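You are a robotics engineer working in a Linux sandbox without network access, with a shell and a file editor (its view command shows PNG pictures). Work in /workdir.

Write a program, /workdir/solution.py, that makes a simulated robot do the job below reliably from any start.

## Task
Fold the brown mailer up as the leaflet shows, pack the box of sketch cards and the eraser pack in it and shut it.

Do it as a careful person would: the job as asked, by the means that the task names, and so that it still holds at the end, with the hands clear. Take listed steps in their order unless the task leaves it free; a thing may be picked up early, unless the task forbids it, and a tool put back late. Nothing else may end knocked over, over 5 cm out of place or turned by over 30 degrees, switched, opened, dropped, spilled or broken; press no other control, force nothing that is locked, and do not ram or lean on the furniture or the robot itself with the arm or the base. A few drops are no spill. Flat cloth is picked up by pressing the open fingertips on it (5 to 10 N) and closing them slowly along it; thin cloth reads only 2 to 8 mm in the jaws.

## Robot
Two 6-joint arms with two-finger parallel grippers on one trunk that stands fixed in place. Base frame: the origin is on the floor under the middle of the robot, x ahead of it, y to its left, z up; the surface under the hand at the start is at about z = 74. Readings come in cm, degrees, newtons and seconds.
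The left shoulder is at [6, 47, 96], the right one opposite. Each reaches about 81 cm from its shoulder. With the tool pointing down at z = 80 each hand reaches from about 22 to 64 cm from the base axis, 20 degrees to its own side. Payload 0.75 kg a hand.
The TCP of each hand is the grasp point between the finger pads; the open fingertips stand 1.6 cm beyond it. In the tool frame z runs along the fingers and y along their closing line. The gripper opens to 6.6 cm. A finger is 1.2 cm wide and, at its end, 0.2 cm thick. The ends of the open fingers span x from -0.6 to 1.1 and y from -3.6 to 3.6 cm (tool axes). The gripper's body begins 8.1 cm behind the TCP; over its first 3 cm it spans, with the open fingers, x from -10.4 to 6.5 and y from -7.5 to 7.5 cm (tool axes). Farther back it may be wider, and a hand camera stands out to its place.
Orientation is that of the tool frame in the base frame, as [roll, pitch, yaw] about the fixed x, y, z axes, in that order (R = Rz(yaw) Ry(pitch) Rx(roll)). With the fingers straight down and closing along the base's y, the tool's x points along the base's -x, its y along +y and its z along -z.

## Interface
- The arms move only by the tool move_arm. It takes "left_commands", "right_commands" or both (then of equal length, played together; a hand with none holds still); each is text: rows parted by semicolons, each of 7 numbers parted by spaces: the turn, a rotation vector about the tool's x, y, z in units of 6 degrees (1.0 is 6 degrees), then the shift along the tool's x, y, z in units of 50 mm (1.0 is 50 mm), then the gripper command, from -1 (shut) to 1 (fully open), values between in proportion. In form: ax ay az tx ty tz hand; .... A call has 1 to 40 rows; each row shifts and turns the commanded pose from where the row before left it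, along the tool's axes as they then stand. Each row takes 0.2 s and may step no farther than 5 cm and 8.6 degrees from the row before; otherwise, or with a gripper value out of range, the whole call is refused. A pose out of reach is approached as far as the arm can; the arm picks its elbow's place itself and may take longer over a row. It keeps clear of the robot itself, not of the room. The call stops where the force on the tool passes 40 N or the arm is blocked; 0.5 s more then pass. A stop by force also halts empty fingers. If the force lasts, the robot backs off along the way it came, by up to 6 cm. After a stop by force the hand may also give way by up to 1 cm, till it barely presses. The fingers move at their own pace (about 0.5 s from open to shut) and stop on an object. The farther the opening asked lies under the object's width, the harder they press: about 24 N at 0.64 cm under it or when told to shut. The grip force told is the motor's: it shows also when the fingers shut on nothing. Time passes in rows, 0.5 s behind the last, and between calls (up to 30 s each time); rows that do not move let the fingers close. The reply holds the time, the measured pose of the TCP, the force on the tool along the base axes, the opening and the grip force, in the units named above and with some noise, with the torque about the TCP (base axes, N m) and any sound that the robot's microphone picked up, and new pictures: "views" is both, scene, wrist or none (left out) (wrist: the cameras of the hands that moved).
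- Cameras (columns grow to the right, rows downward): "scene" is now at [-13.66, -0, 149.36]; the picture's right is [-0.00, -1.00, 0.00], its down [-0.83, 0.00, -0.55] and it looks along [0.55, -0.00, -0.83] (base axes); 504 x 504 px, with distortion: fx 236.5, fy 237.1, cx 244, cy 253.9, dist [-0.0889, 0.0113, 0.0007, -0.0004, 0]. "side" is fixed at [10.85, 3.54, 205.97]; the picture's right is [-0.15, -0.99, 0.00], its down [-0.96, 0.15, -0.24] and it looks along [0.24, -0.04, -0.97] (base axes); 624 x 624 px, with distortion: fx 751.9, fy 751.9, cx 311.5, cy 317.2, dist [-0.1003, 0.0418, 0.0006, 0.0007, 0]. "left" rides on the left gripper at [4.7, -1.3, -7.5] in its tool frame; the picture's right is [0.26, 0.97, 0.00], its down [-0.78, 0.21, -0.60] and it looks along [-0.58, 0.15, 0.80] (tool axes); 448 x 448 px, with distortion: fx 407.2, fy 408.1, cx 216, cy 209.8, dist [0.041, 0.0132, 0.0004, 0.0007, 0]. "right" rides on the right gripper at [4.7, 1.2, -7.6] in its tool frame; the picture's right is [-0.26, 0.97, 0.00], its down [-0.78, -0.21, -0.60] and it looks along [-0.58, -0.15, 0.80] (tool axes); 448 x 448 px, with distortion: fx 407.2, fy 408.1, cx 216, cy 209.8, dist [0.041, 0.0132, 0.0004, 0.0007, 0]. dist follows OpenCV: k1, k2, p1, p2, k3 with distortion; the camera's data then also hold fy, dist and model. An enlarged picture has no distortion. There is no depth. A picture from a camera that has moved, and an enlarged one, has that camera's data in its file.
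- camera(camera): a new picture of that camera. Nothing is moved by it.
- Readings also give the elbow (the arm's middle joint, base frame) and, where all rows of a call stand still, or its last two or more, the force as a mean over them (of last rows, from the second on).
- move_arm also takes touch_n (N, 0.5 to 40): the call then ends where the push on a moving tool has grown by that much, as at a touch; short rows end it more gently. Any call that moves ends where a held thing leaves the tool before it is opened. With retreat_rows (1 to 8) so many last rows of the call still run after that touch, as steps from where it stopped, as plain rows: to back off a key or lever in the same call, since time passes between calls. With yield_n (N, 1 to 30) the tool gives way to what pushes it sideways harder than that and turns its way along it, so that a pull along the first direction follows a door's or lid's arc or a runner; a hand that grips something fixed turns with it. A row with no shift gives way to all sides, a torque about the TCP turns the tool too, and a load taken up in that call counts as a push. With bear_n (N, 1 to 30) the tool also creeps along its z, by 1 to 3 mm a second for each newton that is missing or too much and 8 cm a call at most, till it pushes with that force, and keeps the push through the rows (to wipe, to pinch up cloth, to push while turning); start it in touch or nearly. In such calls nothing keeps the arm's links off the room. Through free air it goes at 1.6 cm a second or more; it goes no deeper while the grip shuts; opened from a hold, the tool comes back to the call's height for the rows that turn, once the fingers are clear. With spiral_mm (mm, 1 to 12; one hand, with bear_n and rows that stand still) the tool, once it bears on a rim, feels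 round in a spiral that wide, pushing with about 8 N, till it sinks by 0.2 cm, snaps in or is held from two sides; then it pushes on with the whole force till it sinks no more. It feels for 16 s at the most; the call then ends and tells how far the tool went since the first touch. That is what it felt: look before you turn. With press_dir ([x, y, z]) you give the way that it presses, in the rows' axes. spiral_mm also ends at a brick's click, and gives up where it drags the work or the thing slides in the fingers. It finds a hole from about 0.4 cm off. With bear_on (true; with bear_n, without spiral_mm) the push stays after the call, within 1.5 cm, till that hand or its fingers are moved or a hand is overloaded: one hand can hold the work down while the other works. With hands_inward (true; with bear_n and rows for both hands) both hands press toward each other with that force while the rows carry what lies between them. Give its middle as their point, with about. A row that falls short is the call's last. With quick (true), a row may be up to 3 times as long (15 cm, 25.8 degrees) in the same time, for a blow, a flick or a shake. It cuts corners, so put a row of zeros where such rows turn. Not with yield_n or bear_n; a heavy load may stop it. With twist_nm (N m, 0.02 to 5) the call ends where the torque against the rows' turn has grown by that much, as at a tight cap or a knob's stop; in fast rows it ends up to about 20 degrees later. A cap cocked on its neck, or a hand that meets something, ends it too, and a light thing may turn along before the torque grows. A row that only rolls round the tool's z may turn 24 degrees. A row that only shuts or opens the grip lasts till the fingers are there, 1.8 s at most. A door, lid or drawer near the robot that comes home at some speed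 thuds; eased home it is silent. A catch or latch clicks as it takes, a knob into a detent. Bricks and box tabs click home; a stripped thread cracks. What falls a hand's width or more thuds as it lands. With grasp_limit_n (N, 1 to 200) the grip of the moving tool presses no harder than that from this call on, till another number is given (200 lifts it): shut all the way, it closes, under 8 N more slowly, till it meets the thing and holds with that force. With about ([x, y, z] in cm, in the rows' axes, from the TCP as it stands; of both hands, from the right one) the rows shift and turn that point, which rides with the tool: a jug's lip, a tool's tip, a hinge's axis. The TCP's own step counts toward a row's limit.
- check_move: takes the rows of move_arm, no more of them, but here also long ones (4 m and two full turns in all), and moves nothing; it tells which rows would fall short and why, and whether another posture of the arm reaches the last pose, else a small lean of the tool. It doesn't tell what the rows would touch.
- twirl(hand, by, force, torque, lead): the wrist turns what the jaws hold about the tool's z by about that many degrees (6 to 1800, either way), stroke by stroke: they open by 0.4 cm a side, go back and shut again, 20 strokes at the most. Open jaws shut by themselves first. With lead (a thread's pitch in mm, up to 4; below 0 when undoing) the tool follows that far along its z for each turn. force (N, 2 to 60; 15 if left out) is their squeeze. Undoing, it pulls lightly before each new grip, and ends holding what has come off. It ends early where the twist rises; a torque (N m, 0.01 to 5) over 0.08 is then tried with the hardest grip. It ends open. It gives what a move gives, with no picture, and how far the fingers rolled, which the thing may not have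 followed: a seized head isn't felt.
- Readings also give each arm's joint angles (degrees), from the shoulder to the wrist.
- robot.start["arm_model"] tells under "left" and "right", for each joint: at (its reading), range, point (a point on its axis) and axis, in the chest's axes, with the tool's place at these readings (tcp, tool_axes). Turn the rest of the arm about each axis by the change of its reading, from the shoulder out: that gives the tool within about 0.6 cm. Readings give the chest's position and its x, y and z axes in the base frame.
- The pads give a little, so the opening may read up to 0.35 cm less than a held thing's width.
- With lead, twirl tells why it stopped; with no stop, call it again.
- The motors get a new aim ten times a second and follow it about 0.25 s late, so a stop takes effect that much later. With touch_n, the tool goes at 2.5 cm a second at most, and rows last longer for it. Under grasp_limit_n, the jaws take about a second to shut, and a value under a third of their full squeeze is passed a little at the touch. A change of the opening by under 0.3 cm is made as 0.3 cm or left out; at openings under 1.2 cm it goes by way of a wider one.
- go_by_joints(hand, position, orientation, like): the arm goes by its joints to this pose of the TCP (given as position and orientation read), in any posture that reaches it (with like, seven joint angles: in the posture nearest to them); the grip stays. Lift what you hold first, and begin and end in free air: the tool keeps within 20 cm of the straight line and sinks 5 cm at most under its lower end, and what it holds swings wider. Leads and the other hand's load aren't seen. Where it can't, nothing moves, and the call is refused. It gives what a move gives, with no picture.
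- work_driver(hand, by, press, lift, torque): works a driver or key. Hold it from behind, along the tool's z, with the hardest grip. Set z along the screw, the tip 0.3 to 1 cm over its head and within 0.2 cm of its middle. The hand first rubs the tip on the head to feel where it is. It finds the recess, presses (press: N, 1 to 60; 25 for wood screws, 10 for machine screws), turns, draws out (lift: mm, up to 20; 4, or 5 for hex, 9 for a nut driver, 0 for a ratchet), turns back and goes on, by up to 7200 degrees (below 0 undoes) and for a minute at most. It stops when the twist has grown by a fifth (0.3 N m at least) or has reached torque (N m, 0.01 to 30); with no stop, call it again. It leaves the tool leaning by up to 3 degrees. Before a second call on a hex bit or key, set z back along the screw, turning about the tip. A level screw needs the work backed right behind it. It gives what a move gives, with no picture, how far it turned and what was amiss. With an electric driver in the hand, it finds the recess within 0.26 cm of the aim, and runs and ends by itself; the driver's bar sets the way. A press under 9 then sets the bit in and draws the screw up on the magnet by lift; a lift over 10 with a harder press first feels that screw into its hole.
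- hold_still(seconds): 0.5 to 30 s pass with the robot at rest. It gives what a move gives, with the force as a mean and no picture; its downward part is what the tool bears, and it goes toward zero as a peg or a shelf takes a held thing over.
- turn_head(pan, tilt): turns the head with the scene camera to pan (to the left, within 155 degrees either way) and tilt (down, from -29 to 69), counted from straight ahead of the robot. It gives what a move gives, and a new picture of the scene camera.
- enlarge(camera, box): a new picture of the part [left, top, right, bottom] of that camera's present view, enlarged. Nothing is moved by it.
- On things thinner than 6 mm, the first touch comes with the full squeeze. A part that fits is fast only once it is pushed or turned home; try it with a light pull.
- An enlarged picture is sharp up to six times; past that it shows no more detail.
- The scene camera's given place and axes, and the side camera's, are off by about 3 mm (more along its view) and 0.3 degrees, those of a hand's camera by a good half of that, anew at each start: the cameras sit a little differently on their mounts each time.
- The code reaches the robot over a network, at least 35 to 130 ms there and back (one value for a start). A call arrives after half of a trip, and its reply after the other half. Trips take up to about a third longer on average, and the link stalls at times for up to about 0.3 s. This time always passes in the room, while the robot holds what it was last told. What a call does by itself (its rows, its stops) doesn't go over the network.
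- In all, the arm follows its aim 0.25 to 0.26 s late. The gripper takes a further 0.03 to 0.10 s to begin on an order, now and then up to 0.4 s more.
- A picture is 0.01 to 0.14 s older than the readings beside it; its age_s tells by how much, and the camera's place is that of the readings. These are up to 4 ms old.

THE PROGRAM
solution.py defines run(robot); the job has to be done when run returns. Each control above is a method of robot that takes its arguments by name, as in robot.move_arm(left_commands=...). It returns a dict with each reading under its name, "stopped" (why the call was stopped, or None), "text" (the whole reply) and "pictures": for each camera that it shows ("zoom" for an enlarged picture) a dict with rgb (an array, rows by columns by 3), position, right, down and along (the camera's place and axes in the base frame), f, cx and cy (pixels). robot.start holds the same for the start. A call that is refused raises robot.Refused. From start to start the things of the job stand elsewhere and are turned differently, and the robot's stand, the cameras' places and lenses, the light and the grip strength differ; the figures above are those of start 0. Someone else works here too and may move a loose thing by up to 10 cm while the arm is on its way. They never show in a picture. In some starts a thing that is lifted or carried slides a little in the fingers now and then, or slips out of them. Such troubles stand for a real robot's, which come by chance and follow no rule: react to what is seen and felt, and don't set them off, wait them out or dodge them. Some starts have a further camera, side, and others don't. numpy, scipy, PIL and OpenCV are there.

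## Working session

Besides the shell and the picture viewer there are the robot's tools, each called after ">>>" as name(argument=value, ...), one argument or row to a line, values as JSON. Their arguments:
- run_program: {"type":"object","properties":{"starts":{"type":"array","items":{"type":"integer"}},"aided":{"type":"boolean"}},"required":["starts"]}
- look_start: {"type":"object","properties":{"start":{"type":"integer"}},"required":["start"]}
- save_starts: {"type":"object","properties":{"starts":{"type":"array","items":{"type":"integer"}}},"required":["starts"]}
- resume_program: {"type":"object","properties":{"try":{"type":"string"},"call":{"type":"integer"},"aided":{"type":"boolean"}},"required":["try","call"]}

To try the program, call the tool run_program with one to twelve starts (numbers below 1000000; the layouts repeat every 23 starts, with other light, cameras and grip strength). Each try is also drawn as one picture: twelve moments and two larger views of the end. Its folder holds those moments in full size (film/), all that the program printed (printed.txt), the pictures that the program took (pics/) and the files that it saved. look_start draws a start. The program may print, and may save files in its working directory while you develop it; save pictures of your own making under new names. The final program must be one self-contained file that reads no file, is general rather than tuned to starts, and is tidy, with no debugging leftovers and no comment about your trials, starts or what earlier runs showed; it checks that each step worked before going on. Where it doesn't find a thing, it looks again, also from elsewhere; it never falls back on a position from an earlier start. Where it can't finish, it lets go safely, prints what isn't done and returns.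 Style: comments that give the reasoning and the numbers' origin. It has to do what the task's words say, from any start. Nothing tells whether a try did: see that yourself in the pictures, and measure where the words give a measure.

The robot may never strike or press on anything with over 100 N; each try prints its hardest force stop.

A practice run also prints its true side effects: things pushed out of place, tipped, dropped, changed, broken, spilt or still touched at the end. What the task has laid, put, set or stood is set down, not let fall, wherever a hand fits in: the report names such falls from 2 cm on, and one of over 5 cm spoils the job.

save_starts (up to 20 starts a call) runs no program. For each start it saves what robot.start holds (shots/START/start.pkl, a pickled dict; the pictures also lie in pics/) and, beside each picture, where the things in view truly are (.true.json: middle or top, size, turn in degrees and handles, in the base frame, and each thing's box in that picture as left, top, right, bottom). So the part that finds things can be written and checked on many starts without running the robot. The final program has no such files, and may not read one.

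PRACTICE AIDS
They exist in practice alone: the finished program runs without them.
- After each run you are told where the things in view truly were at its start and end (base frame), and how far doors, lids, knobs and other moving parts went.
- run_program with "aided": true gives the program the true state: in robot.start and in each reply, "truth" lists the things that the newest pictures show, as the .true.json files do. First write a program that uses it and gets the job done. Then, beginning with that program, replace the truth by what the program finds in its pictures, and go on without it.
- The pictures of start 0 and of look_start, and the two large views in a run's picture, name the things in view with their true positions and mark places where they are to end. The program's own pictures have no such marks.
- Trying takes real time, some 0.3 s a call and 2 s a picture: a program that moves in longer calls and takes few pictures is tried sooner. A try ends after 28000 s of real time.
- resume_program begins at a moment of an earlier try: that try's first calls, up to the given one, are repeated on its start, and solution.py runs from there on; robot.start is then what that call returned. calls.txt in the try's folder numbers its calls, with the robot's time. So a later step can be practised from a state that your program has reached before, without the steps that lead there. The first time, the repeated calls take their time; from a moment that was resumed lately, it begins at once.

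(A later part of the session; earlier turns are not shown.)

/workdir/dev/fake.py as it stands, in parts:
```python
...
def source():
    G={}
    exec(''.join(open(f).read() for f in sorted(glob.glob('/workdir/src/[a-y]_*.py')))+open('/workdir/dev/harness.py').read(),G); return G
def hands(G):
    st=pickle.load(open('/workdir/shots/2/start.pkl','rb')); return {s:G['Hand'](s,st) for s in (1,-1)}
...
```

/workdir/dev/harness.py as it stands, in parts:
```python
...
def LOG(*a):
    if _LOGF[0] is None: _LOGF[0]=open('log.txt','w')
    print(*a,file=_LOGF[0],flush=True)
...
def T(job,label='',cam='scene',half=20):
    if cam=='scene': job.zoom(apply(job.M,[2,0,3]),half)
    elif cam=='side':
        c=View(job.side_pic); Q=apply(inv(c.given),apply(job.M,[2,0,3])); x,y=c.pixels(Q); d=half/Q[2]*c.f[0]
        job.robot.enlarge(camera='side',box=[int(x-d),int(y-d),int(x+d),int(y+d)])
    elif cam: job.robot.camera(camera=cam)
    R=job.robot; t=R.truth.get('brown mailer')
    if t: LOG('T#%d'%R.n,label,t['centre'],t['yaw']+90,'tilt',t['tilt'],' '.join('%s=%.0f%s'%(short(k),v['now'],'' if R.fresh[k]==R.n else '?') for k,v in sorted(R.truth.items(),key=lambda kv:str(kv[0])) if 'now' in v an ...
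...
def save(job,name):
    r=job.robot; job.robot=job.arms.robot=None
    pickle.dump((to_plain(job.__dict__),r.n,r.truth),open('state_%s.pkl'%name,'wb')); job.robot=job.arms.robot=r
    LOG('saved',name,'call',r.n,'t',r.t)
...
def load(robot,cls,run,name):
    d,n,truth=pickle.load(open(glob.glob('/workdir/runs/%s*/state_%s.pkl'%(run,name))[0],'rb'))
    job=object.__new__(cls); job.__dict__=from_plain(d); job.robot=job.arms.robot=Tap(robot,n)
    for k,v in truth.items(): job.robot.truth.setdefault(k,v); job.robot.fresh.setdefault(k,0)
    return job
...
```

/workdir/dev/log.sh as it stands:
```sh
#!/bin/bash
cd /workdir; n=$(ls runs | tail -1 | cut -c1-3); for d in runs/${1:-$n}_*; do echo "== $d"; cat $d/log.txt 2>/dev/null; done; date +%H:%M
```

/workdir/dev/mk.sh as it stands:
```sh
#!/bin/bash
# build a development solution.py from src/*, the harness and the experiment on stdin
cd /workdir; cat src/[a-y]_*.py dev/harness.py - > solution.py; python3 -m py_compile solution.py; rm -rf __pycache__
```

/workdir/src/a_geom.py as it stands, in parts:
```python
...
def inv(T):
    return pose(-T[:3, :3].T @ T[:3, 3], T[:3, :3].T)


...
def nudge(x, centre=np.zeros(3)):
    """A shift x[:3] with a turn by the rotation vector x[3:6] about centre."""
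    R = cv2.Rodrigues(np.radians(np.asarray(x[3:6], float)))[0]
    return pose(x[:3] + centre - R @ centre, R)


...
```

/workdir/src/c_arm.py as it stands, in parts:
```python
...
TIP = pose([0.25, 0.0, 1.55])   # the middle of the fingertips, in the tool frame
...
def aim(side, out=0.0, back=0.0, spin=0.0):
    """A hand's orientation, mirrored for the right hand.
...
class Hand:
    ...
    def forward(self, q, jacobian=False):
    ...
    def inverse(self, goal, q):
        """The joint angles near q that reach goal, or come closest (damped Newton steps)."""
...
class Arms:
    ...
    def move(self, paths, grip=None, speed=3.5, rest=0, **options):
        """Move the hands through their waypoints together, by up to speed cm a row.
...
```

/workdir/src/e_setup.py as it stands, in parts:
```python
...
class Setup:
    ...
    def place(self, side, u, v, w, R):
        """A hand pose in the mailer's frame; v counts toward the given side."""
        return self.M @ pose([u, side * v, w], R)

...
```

View /workdir/start0/pics/000_side.png

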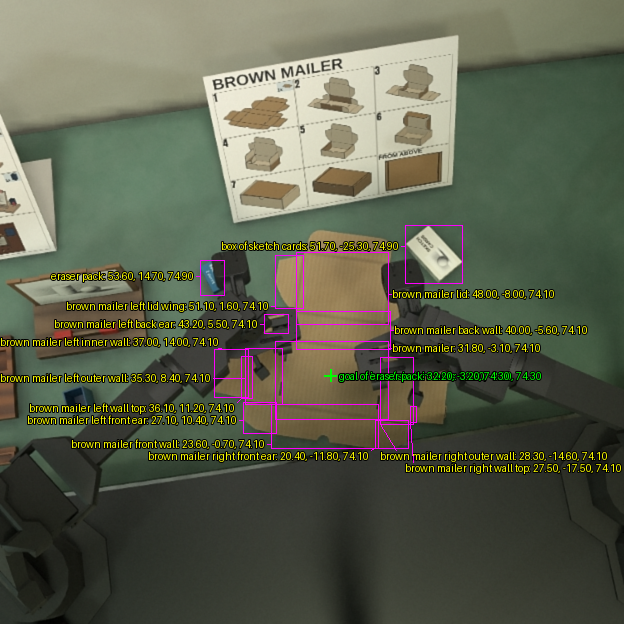

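```bash
cd /workdir; cat dev/fake.py dev/mont.py; ls pics; sed -n '/^def fresh/,$p' solution.py | tail -n +3; dev/log.sh 011
```

```text
"""Offline stand-in: ideal kinematics, joint limits, clearances, drawings."""
import sys,glob,pickle,numpy as np,cv2
from scipy.spatial import ConvexHull, cKDTree
def _box(x,y,z): return np.array([[a,b,c] for a in x for b in y for c in z],float)
def _finger(sg):
    P=[]
    for z,x0,x1,y0,y1 in ((0,-.6,.6,0,.2),(-5.3,-2.25,1.95,.42,2.4),(-6.6,-2.85,2.6,.55,2.6),(-9,-2.1,1.9,.55,2.6)):
        P+=list(_box((x0,x1),(sg*y0,sg*y1),(z,)))
    return np.array(P)
def _hull(P):
    h=ConvexHull(P); S=[]
    for s in h.simplices:
        a,b,c=P[s]; n=int(max(np.linalg.norm(a-b),np.linalg.norm(a-c),np.linalg.norm(b-c))/.7)+1
        S+=[a+(b-a)*i/n+(c-a)*k/n for i in range(n+1) for k in range(n+1-i)]
    S=np.array(S); S=S[np.unique(np.round(S/.35).astype(int),axis=0,return_index=True)[1]]
    return dict(P=P,eq=h.equations,S=np.vstack([S,P]),tri=h.simplices)
PARTS={'f+':_hull(_finger(1)),'f-':_hull(_finger(-1)),'rail':_hull(np.vstack([_box((-1.9,1.9),(-7.5,7.5),(-8.9,-11.7)),_box((-3.9,2.9),(-2.2,2.2),(-10.2,-12))])),
 'd405':_hull(np.array([[x,y,z] for z,x in ((-11.2,-10.5),(-13.7,-11.7),(-15.6,-7.3),(-15,-3.8),(-13,-3.8),(-12.6,-6.5)) for y in (-2.2,2.2)])),
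 'cam':_hull(np.array([[x,y,z] for z,x in ((-8.6,5.4),(-9.8,6.4),(-11,4.7),(-9.8,3.8)) for y in (-2.4,2.4)])),
 'wrist':_hull(np.array([[3.8*np.cos(a),3.8*np.sin(a),z] for a in np.arange(8)*np.pi/4 for z in (-12,-24)]))}
def part_poses(T,o):
    out={}
    for n in PARTS:
        D=np.eye(4); D[1,3]={'f+':o/2,'f-':-o/2}.get(n,0); out[n]=T@D
    return out
def _ap(T,P): return P@T[:3,:3].T+T[:3,3]
def sd(n,T,W):
    Q=(W-T[:3,3])@T[:3,:3]; e=PARTS[n]['eq']; return (Q@e[:,:3].T+e[:,3]).max(1)
def hand_hand(Ta,oa,Tb,ob):
    A,B=part_poses(Ta,oa),part_poses(Tb,ob); best=(99,)
    for a in A:
        W=_ap(A[a],PARTS[a]['S'][::2])
        for b in B:
            if np.linalg.norm(W.mean(0)-_ap(B[b],PARTS[b]['P']).mean(0))>20: continue
            d=sd(b,B[b],W).min()
            if d<best[0]: best=(round(float(d),1),a,b)
    return best
def hand_room(T,o):
    best=(99,); fb=99
    for a,P in part_poses(T,o).items():
        W=_ap(P,PARTS[a]['S'])
        pl=np.maximum(W[:,0]-18.3,W[:,2]-82.2).min()
        if pl<best[0]: best=(round(float(pl),1),a,'plate')
        t=W[:,2].min()-74
        if a[0]!='f' and t<best[0]: best=(round(float(t),1),a,'table')
    return best
_PS={}
def panel_samples(G,name):
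    if name not in _PS:
        o=G['PANELS'][name].outline; lo,hi=o.min(0),o.max(0)
        P=[(u,v) for u in np.arange(lo[0],hi[0],.4) for v in np.arange(lo[1],hi[1],.4) if cv2.pointPolygonTest(o.astype(np.float32),(float(u),float(v)),False)>=0]
        for a,b in zip(o,np.roll(o,-1,0)):
            n=int(np.linalg.norm(a-b)/.2)+1; P+=[a+(b-a)*i/n for i in range(n)]
        _PS[name]=np.c_[np.array(P),np.full(len(P),.125)]
    return _PS[name]
def hand_card(G,M,ang,T,o,lim=.6):
    F=G['panel_frames'](ang); out=[]
    PP=part_poses(T,o)
    for n in F:
        W=_ap(M@F[n],panel_samples(G,n))
        for a,P in PP.items():
            d=sd(a,P,W).min()-.125
            if d<lim: out.append((n,a,round(float(d),2)))
    return out
def draw(G,M,ang,hands,views=((0,0),(90,0),(0,89),(35,35)),size=380,half=20,centre=(2,0,7),label=''):
    """views: (azimuth, elevation); azimuth 0 looks from the robot, 90 from the left"""
    F=G['panel_frames'](ang); polys=[]; Mi=np.linalg.inv(M)
    for n,p in G['PANELS'].items():
        polys.append((_ap(F[n],np.c_[p.outline,np.full(len(p.outline),.125)]),(215,170,110),1))
    for k,(T,o) in enumerate(hands):
        for a,P in part_poses(Mi@T,o).items():
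            W=_ap(P,PARTS[a]['P'])
            for t in PARTS[a]['tri']: polys.append((W[t],(110,130,220) if k==0 else (220,110,120),0))
    ims=[]
    for az,el in views:
        az,el=np.radians([az,el]); fw=np.array([np.cos(az)*np.cos(el),-np.sin(az)*np.cos(el),-np.sin(el)]); r=np.array([-np.sin(az),-np.cos(az),0]); dn=np.cross(fw,r)
        im=np.full((size,size,3),245,np.uint8); zb=np.full((size,size),1e9); s=size/2/half; yy,xx=np.mgrid[:size,:size]; edges=[]
        for P,c,e in polys:
            Q=np.c_[(P-centre)@r*s+size/2,(P-centre)@dn*s+size/2,(P-centre)@fw]
            nrm=np.sum(np.cross(Q,np.roll(Q,-1,0)),0); n3=np.sum(np.cross(P,np.roll(P,-1,0)),0); n3/=np.linalg.norm(n3)+1e-9
            if e: edges.append(Q)
            if abs(nrm[2])<1e-3: continue
            m=np.zeros((size,size),np.uint8); cv2.fillPoly(m,[np.round(Q[:,:2]).astype(np.int32)],1); iy,ix=np.nonzero(m)
            z=np.clip(Q[0,2]-(nrm[0]*(ix-Q[0,0])+nrm[1]*(iy-Q[0,1]))/nrm[2],Q[:,2].min(),Q[:,2].max()); ok=z<zb[iy,ix]
            zb[iy[ok],ix[ok]]=z[ok]; im[iy[ok],ix[ok]]=np.array(c)*(.6+.4*abs(n3@[.3,.5,.81]))
        for Q in edges:
            for a,b in zip(Q,np.roll(Q,-1,0)):
                L=a+(b-a)*np.linspace(0,1,int(np.linalg.norm((a-b)[:2]))+2)[:,None]; ix,iy=np.round(L[:,:2]).astype(int).T
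                ok=(ix>=0)&(iy>=0)&(ix<size)&(iy<size); ix,iy,z=ix[ok],iy[ok],L[ok,2]; vis=z<zb[iy,ix]+.4
                im[iy[vis],ix[vis]]=(60,30,0); h=~vis&(np.arange(len(ix))%4==0); im[iy[h],ix[h]]=(120,80,40)
        ims.append(im)
    im=np.hstack(ims); cv2.putText(im,label,(3,14),0,.45,(0,0,0),1); return im
def source():
    G={}
    exec(''.join(open(f).read() for f in sorted(glob.glob('/workdir/src/[a-y]_*.py')))+open('/workdir/dev/harness.py').read(),G); return G
def hands(G):
    st=pickle.load(open('/workdir/shots/2/start.pkl','rb')); return {s:G['Hand'](s,st) for s in (1,-1)}
def reach(G,h,T,via=None):
    """joint angles reached by a straight move from the parked pose"""
    A=via if via is not None else G['pose']([32,h.side*27,100],G['aim'](h.side,10,0,-60)); q=h.inverse(A,h.at)
    for f in np.linspace(0,1,12): q=h.inverse(G['between'](A,T,f),q)
    w=T[:3,3]-21.55*T[:3,2]-[6,h.side*47,96]
    bad=(q<h.limits[:,0]+4).any() or (q>h.limits[:,1]-4).any() or np.linalg.norm(w)>59
    return ('BAD ' if bad else '')+'r=%.1f q=%s'%(np.linalg.norm(w),q.astype(int))
#!/usr/bin/env python3
"""mont.py run cols size name-patterns... -> pics/m.png"""
import sys,glob,os
from PIL import Image, ImageDraw, ImageEnhance
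import numpy as np
run=sys.argv[1]
if run=='last': run=sorted(glob.glob('/workdir/runs/*'))[-1]
elif not os.path.isdir(run): run=sorted(glob.glob('/workdir/runs/'+run+'*'))[-1]
cols=int(sys.argv[2]); size=int(sys.argv[3])
fs=[]
for p in sys.argv[4:]:
    fs+=sorted(glob.glob(f'{run}/pics/{p}*.png'))+sorted(glob.glob(f'{run}/{p}*.png'))+sorted(glob.glob(f'{run}/{p}*.jpg'))
gam=float(os.environ.get('GAM',0.75))
n=len(fs); rows=(n+cols-1)//cols
o=Image.new('RGB',(cols*size,rows*size))
for k,f in enumerate(fs):
    im=Image.open(f).convert('RGB'); s=size/max(im.size); im=im.resize((int(im.size[0]*s),int(im.size[1]*s)),Image.LANCZOS)
    im=Image.fromarray((255*(np.asarray(im)/255.)**gam).astype(np.uint8))
    ImageDraw.Draw(im).text((3,3),os.path.basename(f)[:-4],fill=(255,255,0))
    o.paste(im,((k%cols)*size,(k//cols)*size))
o.save(os.environ.get('OUT','/workdir/pics/m.png')); print(run,n,o.size)
leaf.png
m.png
m2.png
scenes.png
def run(robot):
    j=load(robot,Setup,'008','cal')
    A=j.arms
    RL=aim(1,38,0,-90)
    R=aim(-1,15,-3.5,-90)
    F=lambda u,w,v=2.5: finger(j.place(-1,u,v,w,R),OPEN,-X)
    A.move({1:j.place(1,0,2,3,RL),-1:F(-11.7,3)},grip={1:0})
    A.move({1:j.place(1,0,2,-.8,RL),-1:F(-11.7,0)},speed=.7); S(j,1,-1)
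    A.move({-1:F(-9.5,0)},speed=.4); S(j,-1); T(j)
    for u,w in ((-9.5,.6),(-9.5,1.0),(-9.5,1.5),(-9.5,2)):
        A.move({-1:F(u,w)},speed=.4,views='wrist'); S(j,-1); T(j)
    save(j,'up')
    R=aim(-1,30,-3.5,-90)
    for u,w in ((-8,3),(-6.3,3.5),(-10,3.5),(-4.5,3.5),(-9,3.5),(-3,2.5),(-8,3.5)):
        A.move({-1:F(u,w,5)},speed=.5); S(j,-1); T(j)
    robot.hold_still(seconds=20); T(j)
== runs/011_start2
  #22 l at [0.46 1.27 0.75] lag [-0.46  0.73 -1.55] F [-5.21  6.09 16.7 ] o 0.0 w31
  #22 r at [-8.26 -2.4   0.29] lag [-0.15 -0.15 -0.09] F [-1.4  -0.88  1.6 ] o 6.6 w29
  #23 r at [-7.41 -2.49  0.2 ] lag [ 1.21 -0.06 -0.01] F [-6.43 -9.69  6.7 ] o 6.6 w30
T#24  [36.5, 0.5, 74.1] -6.0 tilt 0 
  #25 r at [-7.3  -2.57  0.22] lag [1.1  0.02 0.57] F [-2.63  0.07 -2.9 ] o 6.6 w31
T#26  [36.6, 0.4, 74.1] -6.0 tilt 0 
  #27 r at [-7.25 -2.59  0.45] lag [1.05 0.04 0.74] F [-2.15  1.04 -5.4 ] o 6.6 w31
T#28  [36.6, 0.4, 74.1] -6.0 tilt 0 front=3
  #29 r at [-6.07 -2.82  1.31] lag [-0.14  0.26  0.38] F [ 0.11 -0.89 -3.4 ] o 6.6 w32
T#30  [36.6, 0.4, 74.1] -6.0 tilt 0 front=1
  #31 r at [-5.92 -2.74  1.8 ] lag [-0.28  0.19  0.39] F [-0.51  0.04 -3.3 ] o 6.6 w33
T#32  [36.6, 0.4, 74.1] -6.0 tilt 0 front=1
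saved up call 32 t 50.9
  #33 r at [-4.6  -5.2   2.96] lag [-0.1   0.1   0.21] F [ 1.67  3.54 -4.1 ] o 6.6 w11
T#34  [36.6, 0.4, 74.1] -6.0 tilt 0 front=1
  #35 r at [-2.92 -5.09  3.72] lag [-0.09 -0.01 -0.04] F [-1.75 -4.46  1.  ] o 6.6 w13
T#36  [36.6, 0.4, 74.1] -6.0 tilt 0 front=1
  #37 r at [-6.57 -5.22  3.46] lag [-0.14  0.12  0.22] F [ 1.19  4.89 -2.6 ] o 6.6 w10
T#38  [36.6, 0.4, 74.1] -6.0 tilt 0 front=1
  #39 r at [-1.22 -5.06  3.76] lag [ 0.01 -0.04 -0.08] F [-2.45 -3.74  1.8 ] o 6.6 w15
T#40  [36.6, 0.4, 74.1] -6.0 tilt 0 front=1
  #41 r at [-5.57 -5.2   3.43] lag [-0.13  0.1   0.24] F [ 2.66  3.66 -4.  ] o 6.6 w11
T#42  [36.6, 0.4, 74.1] -6.0 tilt 0 front=1
  #43 r at [ 0.3  -5.03  2.79] lag [-0.01 -0.07 -0.11] F [-3.01 -2.5   2.3 ] o 6.6 w16
T#44  [36.6, 0.4, 74.1] -6.0 tilt 0 front=1
  #45 r at [-4.69 -5.2   3.55] lag [-0.02  0.1   0.13] F [ 3.23  3.94 -1.9 ] o 6.6 w12
T#46  [36.6, 0.3, 74.1] -6.0 tilt 0 front=1
T#47  [36.6, 0.3, 74.1] -6.0 tilt 0 front=1
03:26
```

View /workdir/pics/leaf.png

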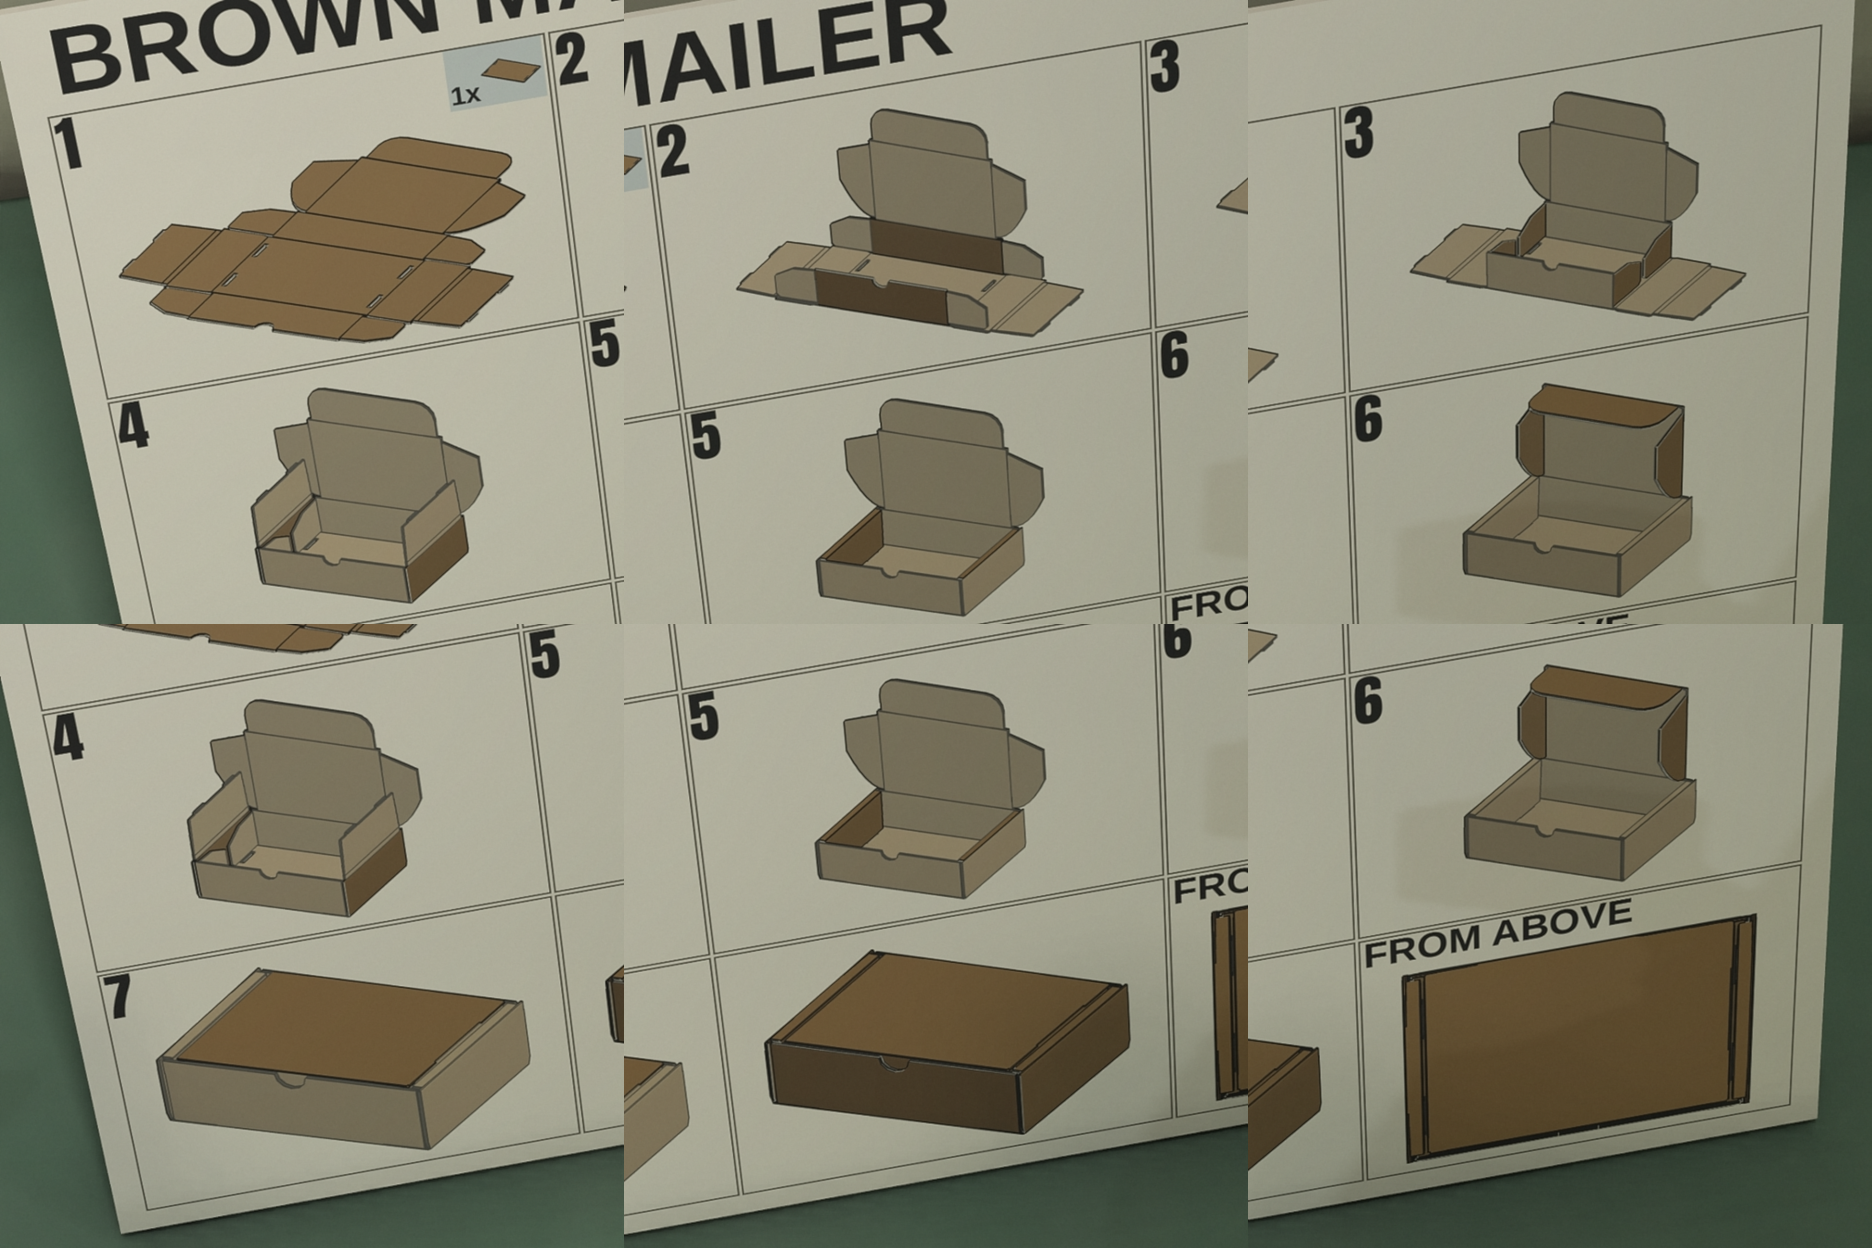

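```bash
cd /workdir; python3 - <<'E'
import json
d=json.load(open('shots/2/pics/000_side.true.json')) if __import__('os').path.exists('shots/2/pics/000_side.true.json') else None
import glob
print(glob.glob('shots/2/*'),glob.glob('shots/2/pics/*'))
for t in d if isinstance(d,list) else d.values(): print(json.dumps(t)[:420])
E
```

```text
['shots/2/start.pkl', 'shots/2/pics'] ['shots/2/pics/000_scene.png', 'shots/2/pics/000_left.json', 'shots/2/pics/000_left.png', 'shots/2/pics/000_side.true.json', 'shots/2/pics/000_scene.json', 'shots/2/pics/000_scene.true.json', 'shots/2/pics/000_right.true.json', 'shots/2/pics/000_right.png', 'shots/2/pics/000_left.true.json', 'shots/2/pics/000_side.json', 'shots/2/pics/000_right.json', 'shots/2/pics/000_side.png']
0.0
[{"name": "brown mailer", "centre": [36.1, 1.2, 74.1], "size": [18.6, 11.8, 0.3], "yaw": -97.0, "tilt": 0, "foot_top_z": [74.0, 74.3], "box": [260, 324, 386, 441]}, {"name": "box of sketch cards", "centre": [46.7, -21.0, 74.9], "size": [9.2, 5.6, 1.8], "yaw": 114.0, "tilt": 0, "foot_top_z": [74.0, 75.8], "box": [465, 385, 494, 423]}, {"name": "brown mailer inside", "top": [36.5, 1.1, 74.3], "size": [14.2, 9.1], "yaw"
```

```bash
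cd /workdir; dev/mk.sh <<'EOF'
def run(robot):
    j=load(robot,Setup,'008','cal')
    A=j.arms; D=[]
    def mv(s,P,**k):
        try: r=A.move({s:P},rest=3,**k)
        except Trouble as e: LOG(e); return
        h=A[s]; qs=h.inverse(h.sent,h.q_goal); Tt,J=h.forward(h.q_read,True)
        F=np.array(r[h.name+'_force']); M=np.array(r[h.name+'_torque'])*100
        tcp=(Tt@inv(TIP))[:3,3]; M=M+np.cross(tcp-Tt[:3,3],F)
        D.append(np.r_[qs-h.q_read, J.T@np.r_[F,M]/100, F, h.lag])
    rng=np.random.default_rng(0)
    for s,(u,v),R in ((1,(0,26),aim(1,0,0,-30)),(1,(-9,19),aim(1,15,10,-90)),(-1,(-3,25),aim(-1,-20,0,0)),(-1,(9,17),aim(-1,10,-20,-120))):
        A.move({s:j.place(s,u,v,4,R)},grip={s:0})
        mv(s,j.place(s,u,v,-.6,R),speed=.7)
        for k in range(9):
            d=rng.uniform(-1,1,6)*[1,1,.4,3,3,3]
            P=j.place(s,u,v,-.7,R); mv(s,nudge(d,P[:3,3])@P,speed=1)
        A.move({s:j.place(s,u,v,8,R)})
    np.save('D.npy',np.array(D))
EOF
```

```text
(no output)
```

>>> resume_program(
  try="008_start2",
  call=20,
  aided=true,
)

```text
start 2: the program ran to its end; ended at 121 s after 48 calls; force stops 4, the hardest at 51 N; side effects: none; picture: runs/012_start2/film.png
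truly, at the start (base frame, cm): brown mailer middle [36.1, 1.2, 74.1], turned -97.0 degrees; box of sketch cards middle [46.7, -21.0, 74.9], turned 114.0 degrees; brown mailer inside top [36.5, 1.1, 74.3], turned -97.0 degrees; eraser pack middle [49.8, 29.0, 74.9], turned 160.0 degrees; brown mailer right wall top middle [34.3, -13.7, 74.1], turned to 0.0 degrees (shut 90.0, open 0.0); brown mailer right outer wall middle [34.7, -10.7, 74.1], turned to -0.0 degrees (shut 90.0, open 0.0); brown mailer right inner wall middle [34.0, -16.6, 74.1], turned to 0.0 degrees (shut 90.0, open 0.0); brown mailer right front ear middle [26.3, -9.3, 74.1], turned to -0.0 degrees (shut 90.0, open 0.0); brown mailer right back ear middle [43.1, -11.3, 74.1], turned to 0.0 degrees (shut 90.0, open 0.0); brown mailer left front ear middle [29.1, 13.7, 74.1], turned to -0.0 degrees (shut 90.0, open 0.0); brown mailer left outer wall middle [37.5, 13.1, 74.1], turned to -0.0 degrees (shut 90.0, open 0.0); brown mailer left wall top middle [37.9, 16.1, 74.1], turned to 0.0 degrees (shut 90.0, open 0.0); brown mailer front wall middle [27.6, 2.2, 74.1], turned to 0.0 degrees (shut 90.0, open 0.0); brown mailer left inner wall middle [38.2, 19.0, 74.1], turned to 0.0 degrees (shut 90.0, open 0.0); brown mailer back wall middle [44.6, 0.2, 74.1], turned to -0.0 degrees (shut 90.0, open 0.0); brown mailer right lid wing middle [51.9, -10.9, 74.1], turned to 0.0 degrees (shut 90.0, open 0.0)
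truly, at the end (base frame, cm): brown mailer middle [36.1, 1.2, 74.1], turned -97.0 degrees; box of sketch cards middle [42.2, -28.3, 74.9], turned 113.0 degrees; brown mailer inside top [36.5, 1.1, 74.3], turned -97.0 degrees; eraser pack middle [49.8, 29.0, 74.9], turned 160.0 degrees; brown mailer right back ear middle [43.1, -11.3, 74.1], turned to 0.0 degrees (shut 90.0, open 0.0); brown mailer left front ear middle [29.1, 13.7, 74.1], turned to -0.0 degrees (shut 90.0, open 0.0); brown mailer right inner wall middle [34.0, -16.6, 74.1], turned to 0.0 degrees (shut 90.0, open 0.0); brown mailer right wall top middle [34.3, -13.7, 74.1], turned to 0.0 degrees (shut 90.0, open 0.0); brown mailer left inner wall middle [38.2, 19.0, 74.1], turned to 0.0 degrees (shut 90.0, open 0.0); brown mailer right outer wall middle [34.7, -10.7, 74.1], turned to -0.0 degrees (shut 90.0, open 0.0); brown mailer left wall top middle [37.9, 16.1, 74.1], turned to 0.0 degrees (shut 90.0, open 0.0); brown mailer left outer wall middle [37.5, 13.1, 74.1], turned to -0.0 degrees (shut 90.0, open 0.0); brown mailer right lid wing middle [51.9, -10.9, 74.1], turned to 0.0 degrees (shut 90.0, open 0.0); brown mailer back wall middle [44.6, 0.2, 74.1], turned to -0.0 degrees (shut 90.0, open 0.0); brown mailer right front ear middle [26.3, -9.3, 74.1], turned to -0.0 degrees (shut 90.0, open 0.0); brown mailer left back ear middle [45.8, 11.7, 74.1], turned to 0.0 degrees (shut 90.0, open 0.0)
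truly, parts that move: brown mailer right wall top turns from 90 (shut) to 0 (open) degrees: 0 at the start, 0 to 0 on the way, 0 at the end; brown mailer right outer wall turns from 90 (shut) to 0 (open) degrees: -0 at the start, -0 to -0 on the way, -0 at the end; brown mailer right inner wall turns from 90 (shut) to 0 (open) degrees: 0 at the start, 0 to 0 on the way, 0 at the end; brown mailer right front ear turns from 90 (shut) to 0 (open) degrees: -0 at the start, -0 to -0 on the way, -0 at the end; brown mailer right back ear turns from 90 (shut) to 0 (open) degrees: 0 at the start, 0 to 0 on the way, 0 at the end; brown mailer left front ear turns from 90 (shut) to 0 (open) degrees: -0 at the start, -0 to -0 on the way, -0 at the end; brown mailer left outer wall turns from 90 (shut) to 0 (open) degrees: -0 at the start, -0 to -0 on the way, -0 at the end; brown mailer left wall top turns from 90 (shut) to 0 (open) degrees: 0 at the start, 0 to 0 on the way, 0 at the end
```

```bash
cd /workdir; dev/log.sh | cut -c1-150| head -8; python3 - <<'E'
import numpy as np
np.set_printoptions(precision=2,suppress=True,linewidth=200)
D=np.load('runs/012_start2/D.npy'); print(D.shape)
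for k in range(6):
    A=np.c_[np.radians(D[:,k]),np.ones(len(D))]; c=np.linalg.lstsq(A,-D[:,6+k],rcond=None)[0]
    print(k,c,'res',np.std(A@c+D[:,6+k]).round(3),'range',np.std(D[:,6+k]).round(2))
print(D[:12])
E
```

```text
== runs/012_start2
   >> stopped in row 3 (left hand): the force on the tool passed its limit at 44 N (the readings are from after the stop); the commanded pose is now t
a move was cut short: stopped in row 3 (left hand): the force on the tool passed its limit at 44 N (the readings are from after the stop); the command
   >> stopped in row 4 (left hand): the force on the tool passed its limit at 51 N (the readings are from after the stop); the commanded pose is now t
a move was cut short: stopped in row 4 (left hand): the force on the tool passed its limit at 51 N (the readings are from after the stop); the command
   >> stopped in row 2 (right hand): the force on the tool passed its limit at 45 N (the readings are from after the stop); the commanded pose is now 
a move was cut short: stopped in row 2 (right hand): the force on the tool passed its limit at 45 N (the readings are from after the stop); the comman
   >> stopped in row 4 (right hand): the force on the tool passed its limit at 42 N (the readings are from after the stop); the commanded pose is now 
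(36, 18)
0 [73.76  0.03] res 0.412 range 1.21
1 [146.82   2.36] res 1.181 range 2.21
2 [184.52  -0.77] res 1.042 range 2.47
3 [25.6   0.03] res 0.479 range 0.56
4 [102.34  -0.11] res 0.948 range 1.77
5 [ 4.12 -0.03] res 0.061 range 0.08
[[ -0.34   1.36   0.15  -0.52  -0.85   0.66   0.17  -5.21   0.    -0.06   1.58  -0.08  -6.3    3.6   17.7    0.08   0.13  -0.58]
 [ -0.06   2.23  -1.09   0.15  -1.79  -0.15  -0.92  -7.34   4.4   -0.49   4.7   -0.02 -18.9   14.4   31.4    0.33  -0.29  -1.03]
 [ -0.31   1.36  -0.34  -1.07  -1.02   0.79   0.37  -4.82   1.84   0.14   2.58  -0.01 -11.     5.7   18.8    0.25   0.56  -0.68]
 [  0.31   1.45  -1.11   0.08  -2.63   0.16  -0.82  -5.54   5.58  -0.39   5.21   0.05 -19.7   14.4   27.4    0.72  -0.79  -0.53]
 [  0.26   0.78   0.76  -0.41  -1.64   0.78  -0.7   -5.43  -0.91  -0.27   1.2   -0.06  -2.9    4.1   17.4   -0.34  -0.    -1.09]
 [  0.43   0.91  -0.44  -0.9   -1.18   1.19  -0.51  -1.98   2.91  -0.14   2.4   -0.02  -9.1    7.2   11.1    0.24  -0.07  -0.36]
 [ -0.24   1.88   0.41  -0.45  -2.47   0.04  -0.25  -9.12   0.21  -0.01   3.09   0.09 -10.9    7.2   31.2    0.34  -0.07  -0.99]
 [ -1.1   -0.31   0.88  -0.83  -0.28   0.02   1.05  -1.16  -2.14   0.41  -0.85   0.03   2.7   -4.9    0.7    0.01   0.9   -0.39]
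 [  0.59   1.74  -0.78  -0.29  -1.41   0.44  -0.48  -5.96   2.97  -0.16   3.48  -0.04 -14.1   10.2   24.5    0.11  -0.33  -0.79]
 [ -0.34  -0.05   0.69  -0.49   0.56   0.05  -0.06  -1.44  -2.67   0.06  -1.23   0.02   4.9   -2.9    0.5   -0.47   0.49  -0.5 ]
 [  0.3    1.73  -0.27   0.54  -1.59  -0.7   -0.3   -5.78   2.4   -0.26   3.02   0.12  -9.2   11.1   25.6    0.13   0.05  -0.81]
 [ -0.95   1.77   1.32  -0.5   -0.47  -0.36   0.22  -8.72  -4.14   0.91   0.89   0.02   0.    -0.7   25.6   -0.57   1.11  -1.06]]
```

```bash
cd /workdir; dev/mk.sh <<'EOF'
def run(robot):
    j=load(robot,Setup,'008','cal')
    A=j.arms; D=[]
    def mv(s,P,c,**k):
        try: r=A.move({s:P},rest=3,**k)
        except Trouble as e: LOG(e); return
        h=A[s]; qs=h.inverse(h.sent,h.q_goal); Tt,J=h.forward(h.q_read,True)
        D.append(dict(dq=qs-h.q_read,J=J,F=h.force,T=r[h.name+'_torque'],c=c,way=h.way.copy(),q=h.q_read,s=s))
    rng=np.random.default_rng(0)
    for s,(u,v),R in ((1,(0,26),aim(1,0,0,-30)),(1,(-9,19),aim(1,15,10,-90)),(-1,(-3,25),aim(-1,-20,0,0)),(-1,(9,17),aim(-1,10,-20,-120))):
        A.move({s:j.place(s,u,v,4,R)},grip={s:0})
        for k in range(5):
            d=rng.uniform(-1,1,6)*[1,1,1,3,3,3]
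            P=j.place(s,u,v,3,R); mv(s,nudge(d,P[:3,3])@P,0,speed=1)
        mv(s,j.place(s,u,v,1,R),0,speed=.7)
        mv(s,j.place(s,u,v,-.3,R),1,speed=.5)
        for k in range(9):
            d=rng.uniform(-1,1,6)*[.6,.6,.2,0,0,0]
            P=j.place(s,u,v,-.5,R); mv(s,nudge(d,P[:3,3])@P,1,speed=1)
        A.move({s:j.place(s,u,v,8,R)})
    pickle.dump(D,open('D.pkl','wb'))
EOF
```

```text
(no output)
```

>>> resume_program(
  try="008_start2",
  call=20,
)

```text
start 2: the program ran to its end; ended at 154 s after 72 calls; force stops 0; side effects: none; picture: runs/013_start2/film.png
truly, at the start (base frame, cm): brown mailer middle [36.1, 1.2, 74.1], turned -97.0 degrees; box of sketch cards middle [46.7, -21.0, 74.9], turned 114.0 degrees; brown mailer inside top [36.5, 1.1, 74.3], turned -97.0 degrees; eraser pack middle [49.8, 29.0, 74.9], turned 160.0 degrees; brown mailer right wall top middle [34.3, -13.7, 74.1], turned to 0.0 degrees (shut 90.0, open 0.0); brown mailer right outer wall middle [34.7, -10.7, 74.1], turned to -0.0 degrees (shut 90.0, open 0.0); brown mailer right inner wall middle [34.0, -16.6, 74.1], turned to 0.0 degrees (shut 90.0, open 0.0); brown mailer right front ear middle [26.3, -9.3, 74.1], turned to -0.0 degrees (shut 90.0, open 0.0); brown mailer right back ear middle [43.1, -11.3, 74.1], turned to 0.0 degrees (shut 90.0, open 0.0); brown mailer left front ear middle [29.1, 13.7, 74.1], turned to -0.0 degrees (shut 90.0, open 0.0); brown mailer left outer wall middle [37.5, 13.1, 74.1], turned to -0.0 degrees (shut 90.0, open 0.0); brown mailer left wall top middle [37.9, 16.1, 74.1], turned to 0.0 degrees (shut 90.0, open 0.0); brown mailer front wall middle [27.6, 2.2, 74.1], turned to 0.0 degrees (shut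 90.0, open 0.0); brown mailer left inner wall middle [38.2, 19.0, 74.1], turned to 0.0 degrees (shut 90.0, open 0.0); brown mailer back wall middle [44.6, 0.2, 74.1], turned to -0.0 degrees (shut 90.0, open 0.0); brown mailer right lid wing middle [51.9, -10.9, 74.1], turned to 0.0 degrees (shut 90.0, open 0.0)
truly, at the end (base frame, cm): brown mailer middle [36.1, 1.2, 74.1], turned -97.0 degrees; box of sketch cards middle [42.2, -28.3, 74.9], turned 111.0 degrees; brown mailer inside top [36.5, 1.1, 74.3], turned -97.0 degrees; eraser pack middle [49.8, 29.0, 74.9], turned 160.0 degrees; brown mailer right back ear middle [43.1, -11.3, 74.1], turned to 0.0 degrees (shut 90.0, open 0.0); brown mailer left front ear middle [29.1, 13.7, 74.1], turned to -0.0 degrees (shut 90.0, open 0.0); brown mailer right inner wall middle [34.0, -16.6, 74.1], turned to 0.0 degrees (shut 90.0, open 0.0); brown mailer right wall top middle [34.3, -13.7, 74.1], turned to 0.0 degrees (shut 90.0, open 0.0); brown mailer left inner wall middle [38.2, 19.0, 74.1], turned to 0.0 degrees (shut 90.0, open 0.0); brown mailer right outer wall middle [34.7, -10.7, 74.1], turned to -0.0 degrees (shut 90.0, open 0.0); brown mailer left wall top middle [37.9, 16.1, 74.1], turned to 0.0 degrees (shut 90.0, open 0.0); brown mailer right lid wing middle [51.9, -10.9, 74.1], turned to 0.0 degrees (shut 90.0, open 0.0); brown mailer left outer wall middle [37.5, 13.1, 74.1], turned to -0.0 degrees (shut 90.0, open 0.0); brown mailer back wall middle [44.6, 0.2, 74.1], turned to -0.0 degrees (shut 90.0, open 0.0); brown mailer right front ear middle [26.3, -9.3, 74.1], turned to -0.0 degrees (shut 90.0, open 0.0); brown mailer left back ear middle [45.8, 11.7, 74.1], turned to 0.0 degrees (shut 90.0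, open 0.0)
truly, parts that move: brown mailer right wall top turns from 90 (shut) to 0 (open) degrees: 0 at the start, 0 to 0 on the way, 0 at the end; brown mailer right outer wall turns from 90 (shut) to 0 (open) degrees: -0 at the start, -0 to -0 on the way, -0 at the end; brown mailer right inner wall turns from 90 (shut) to 0 (open) degrees: 0 at the start, 0 to 0 on the way, 0 at the end; brown mailer right front ear turns from 90 (shut) to 0 (open) degrees: -0 at the start, -0 to -0 on the way, -0 at the end; brown mailer right back ear turns from 90 (shut) to 0 (open) degrees: 0 at the start, 0 to 0 on the way, 0 at the end; brown mailer left front ear turns from 90 (shut) to 0 (open) degrees: -0 at the start, -0 to -0 on the way, -0 at the end; brown mailer left outer wall turns from 90 (shut) to 0 (open) degrees: -0 at the start, -0 to -0 on the way, -0 at the end; brown mailer left wall top turns from 90 (shut) to 0 (open) degrees: 0 at the start, 0 to 0 on the way, 0 at the end
```

```bash
cd /workdir; dev/log.sh | cut -c1-100| head -8; python3 - <<'E'
import numpy as np,pickle,glob
from scipy.optimize import least_squares
np.set_printoptions(precision=2,suppress=True,linewidth=200)
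D=pickle.load(open(glob.glob('runs/013*/D.pkl')[0],'rb'))
for d in D[:16]: print(d['c'],d['dq'],d['F'],d['T'])
db=np.array([.25,.56,.46,.12,.09,.3])*.8; sag=np.array([0,-.14,0,0,-.1,0])
C=[d for d in D if d['c']]
def res(x,out=False):
    K=np.exp(x); R=[];Fs=[]
    for d in C:
        B=-np.degrees(d['J'][:3].T/100/K[:,None])
        A=np.vstack([B/db[:,None],np.eye(3)/4]); b=np.r_[(d['dq']-sag)/db,d['F']/4]
        F=np.linalg.lstsq(A,b,rcond=None)[0]; R.append(A@F-b); Fs.append(F)
    return (np.array(R),np.array(Fs)) if out else np.concatenate(R+[(x[5:]-np.log(10))])
f=least_squares(res,np.log([70,265,227,25,60,10.]))
print(np.exp(f.x)); R,F=res(f.x,True); print(R.std(0),R.mean(0))
for d,k in list(zip(C,F))[:10]: print(d['F'],k)
E
```

```text
== runs/013_start2
03:31
0 [-0.44  0.52 -0.56 -0.42  0.25 -0.09] [-3.7  1.4  0.9] [0.01, 0.0, 0.02]
0 [ 0.14 -0.86 -0.46 -0.76  0.21  0.5 ] [ 0.1  0.6 -3.1] [-0.03, -0.05, 0.02]
0 [-0.38 -0.85 -0.25 -0.23  0.19  0.01] [ 0.2  0.2 -1.1] [0.07, 0.02, 0.01]
0 [-0.27 -0.84  0.51 -0.73  0.01  1.06] [ 3.9 -2.2 -2.7] [0.01, 0.08, -0.02]
0 [ 0.22 -0.76 -0.57 -0.62  0.29  0.54] [-0.2  0.7 -2.7] [-0.05, -0.05, -0.01]
0 [-0.4   0.51  0.37 -0.4   0.04 -0.12] [ 0.4 -0.6  1.6] [0.04, 0.04, 0.03]
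1 [-0.32  0.92  0.27 -0.6  -0.57  0.24] [-3.6  3.  11.5] [0.16, 0.07, 0.0]
1 [-0.28  1.44 -0.64 -0.67 -1.62  0.32] [-14.8   8.2  22.4] [0.08, 0.15, 0.04]
1 [-0.76 -0.34  0.8  -0.98 -0.69  0.31] [ 0.2 -3.6  3.9] [0.08, 0.12, 0.08]
1 [ 0.32  1.24 -0.5  -0.5  -1.37  0.79] [-12.    8.4  17.5] [0.01, 0.03, -0.06]
1 [-0.51 -0.34  1.03 -0.39 -0.19 -0.21] [ 2.4 -2.7  2.3] [0.03, 0.11, 0.06]
1 [ 0.81  1.27 -0.61 -0.4  -0.78  1.  ] [-9.   9.6 17.4] [0.13, 0.15, -0.09]
1 [ 0.33  1.43 -0.52 -0.38 -1.37  0.43] [-11.9   8.7  22.2] [0.08, 0.04, 0.01]
1 [-0.61 -0.09  1.01 -0.92 -0.55  0.42] [ 2.3 -3.7  3.7] [0.09, 0.15, 0.05]
1 [-0.84  1.15 -0.47 -0.94  0.02  0.4 ] [-6.7  0.6 11.3] [0.01, 0.06, 0.07]
1 [-0.14  1.16 -0.8  -0.61 -1.41  0.59] [-13.1   7.7  16.4] [-0.02, 0.02, -0.08]
[  0.66 238.01 222.84   0.67  89.68  33.31]
[0.07 1.02 1.78 0.11 0.58 2.22 1.03 0.92 0.89] [-0.01 -0.14 -0.43  0.01  0.08 -1.3   0.08 -0.12  0.05]
[-3.6  3.  11.5] [-3.12  1.92  9.72]
[-14.8   8.2  22.4] [-9.58  5.91 23.38]
[ 0.2 -3.6  3.9] [-3.39  2.07 10.46]
[-12.    8.4  17.5] [-7.93  4.91 20.41]
[ 2.4 -2.7  2.3] [-0.43  0.25  2.6 ]
[-9.   9.6 17.4] [-4.64  2.9  14.49]
[-11.9   8.7  22.2] [-8.2   5.08 20.76]
[ 2.3 -3.7  3.7] [-2.61  1.59  9.08]
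[-6.7  0.6 11.3] [ 0.14 -0.11  3.26]
[-13.1   7.7  16.4] [-8.06  4.97 19.97]
```

```bash
cd /workdir; cat > /tmp/k.py <<'E'
import numpy as np,pickle,glob,sys
sys.path.insert(0,'dev'); import fake
G=fake.source(); H=fake.hands(G); globals().update({k:G[k] for k in ('nudge','turn_vector')})
from scipy.optimize import least_squares
np.set_printoptions(precision=2,suppress=True,linewidth=200)
D=pickle.load(open(glob.glob('runs/013*/D.pkl')[0],'rb'))
db=np.array([.25,.56,.46,.12,.09,.3])
def dq(d,e):
    h=H[d['s']]; T=h.forward(d['q']+d['dq']); T2=nudge(e,h.home[:3,3])@T
    return d['dq']+np.degrees(np.linalg.solve(d['J'],np.r_[T2[:3,3]-T[:3,3],np.radians(e[3:])]))
Fr=[d for d in D if not d['c']]
def r1(x):
    return np.concatenate([(dq(d,x[:6] if d['s']>0 else x[6:12])-x[12:18]*d['way']-x[18:24])/.1 for d in Fr]+[x[18:24]/[.03,.3,.3,.03,.3,.03]])
f=least_squares(r1,np.r_[np.zeros(12),db,np.zeros(6)],loss='soft_l1'); x=f.x; print(x.reshape(4,6)); R=f.fun[:-6].reshape(-1,6)*.1; print(R.std(0))
for d in D: d['dq2']=dq(d,x[:6] if d['s']>0 else x[6:12])-x[18:24]
for d in Fr[:12]: print(d['dq2'],d['way'])
C=[d for d in D if d['c']]; db=np.maximum(x[12:18],.1)
def res(y,out=False):
    K=np.exp(y); R=[];Fs=[]
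    for d in C:
        B=-np.degrees(d['J'][:3].T/100/K[:,None])
        A=np.vstack([B/db[:,None],np.eye(3)/3]); b=np.r_[d['dq2']/db,d['F']/3]
        F=np.linalg.lstsq(A,b,rcond=None)[0]; R.append(A@F-b); Fs.append(F)
    return (np.array(R),np.array(Fs)) if out else np.concatenate(R+[(y-np.log([70,265,227,25,60,10.]))*3])
f=least_squares(res,np.log([70,265,227,25,60,10.]))
print(np.exp(f.x)); R,F=res(f.x,True); print(R.std(0),R.mean(0))
for d,k in list(zip(C,F))[:6]: print(d['F'],k)
tau=np.array([d['J'].T@np.r_[d['F'],np.array(d['T'])*100+np.cross(H[d['s']].forward(d['q'])[:3,:3]@[-.25,0,-1.55],d['F'])]/100 for d in D]); Q=np.radians([d['dq2'] for d in D])
for k in range(6):
    c=-Q[:,k]@tau[:,k]/(Q[:,k]@Q[:,k]); print(k,round(c),np.std(tau[:,k]+c*Q[:,k]).round(2),tau[:,k].std().round(2))
E
python3 /tmp/k.py
```

```text
[[-0.16  0.1   0.44 -0.69 -0.59 -0.07]
 [-0.1  -0.05  0.42  0.63 -0.43  0.2 ]
 [ 0.29  0.71  0.45  0.13  0.13  0.35]
 [ 0.   -0.71  0.16 -0.   -0.32 -0.03]]
[0.1  0.12 0.13 0.25 0.14 0.29]
[-0.39  0.63 -0.57  0.11  0.19 -0.5 ] [-1.  1. -1.  1. -1. -1.]
[ 0.17 -0.8  -0.42 -0.37  0.11  0.22] [ 1. -1. -1. -1.  1.  1.]
[-0.34 -0.79 -0.21  0.23  0.12 -0.35] [-1. -1. -1.  1. -1. -1.]
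[-0.22 -0.73  0.52 -0.21 -0.08  0.65] [-0.71 -1.    1.    0.07 -1.    1.  ]
[ 0.25 -0.71 -0.52 -0.26  0.19  0.29] [ 1. -1. -1. -1.  1.  1.]
[-0.34  0.64  0.33  0.07 -0.06 -0.47] [-1.  1.  1.  1. -1. -1.]
[ 0.26 -0.38  0.4  -0.06 -0.15  0.42] [ 1. -1.  1. -1. -1.  1.]
[-0.2   0.75 -0.42  0.37  0.09 -0.49] [-1.  1. -1.  1.  1. -1.]
[ 0.48 -0.68  0.48 -0.35 -0.11  0.26] [ 1. -1.  1. -1. -1. -1.]
[-0.11  0.64 -0.4   0.17 -0.25 -0.43] [-1.  1. -1.  1. -1. -1.]
[ 0.11 -0.37  0.44  0.15  0.11 -0.39] [-0.2 -1.   1.   1.   1.  -1. ]
[ 0.29  0.8  -0.47  0.08 -0.17  0.41] [ 1.  1. -1. -1. -1.  1.]
[ 21.97 211.61 353.13   8.71 101.33   9.63]
[0.65 0.49 1.49 0.45 0.87 1.74 1.19 1.08 0.68] [-0.14 -0.13 -0.33  0.06  0.17 -0.18 -0.22 -0.08  0.  ]
[-3.6  3.  11.5] [-4.6   2.7  11.86]
[-14.8   8.2  22.4] [-12.32   7.3   22.2 ]
[ 0.2 -3.6  3.9] [-4.78  2.16  4.35]
[-12.    8.4  17.5] [-10.25   6.36  18.11]
[ 2.4 -2.7  2.3] [-1.32  0.81  2.24]
[-9.   9.6 17.4] [-6.52  4.39 17.51]
0 61 0.27 0.59
1 135 1.42 1.99
2 170 0.62 1.94
3 15 0.26 0.29
4 96 0.87 1.39
5 4 0.05 0.06
```

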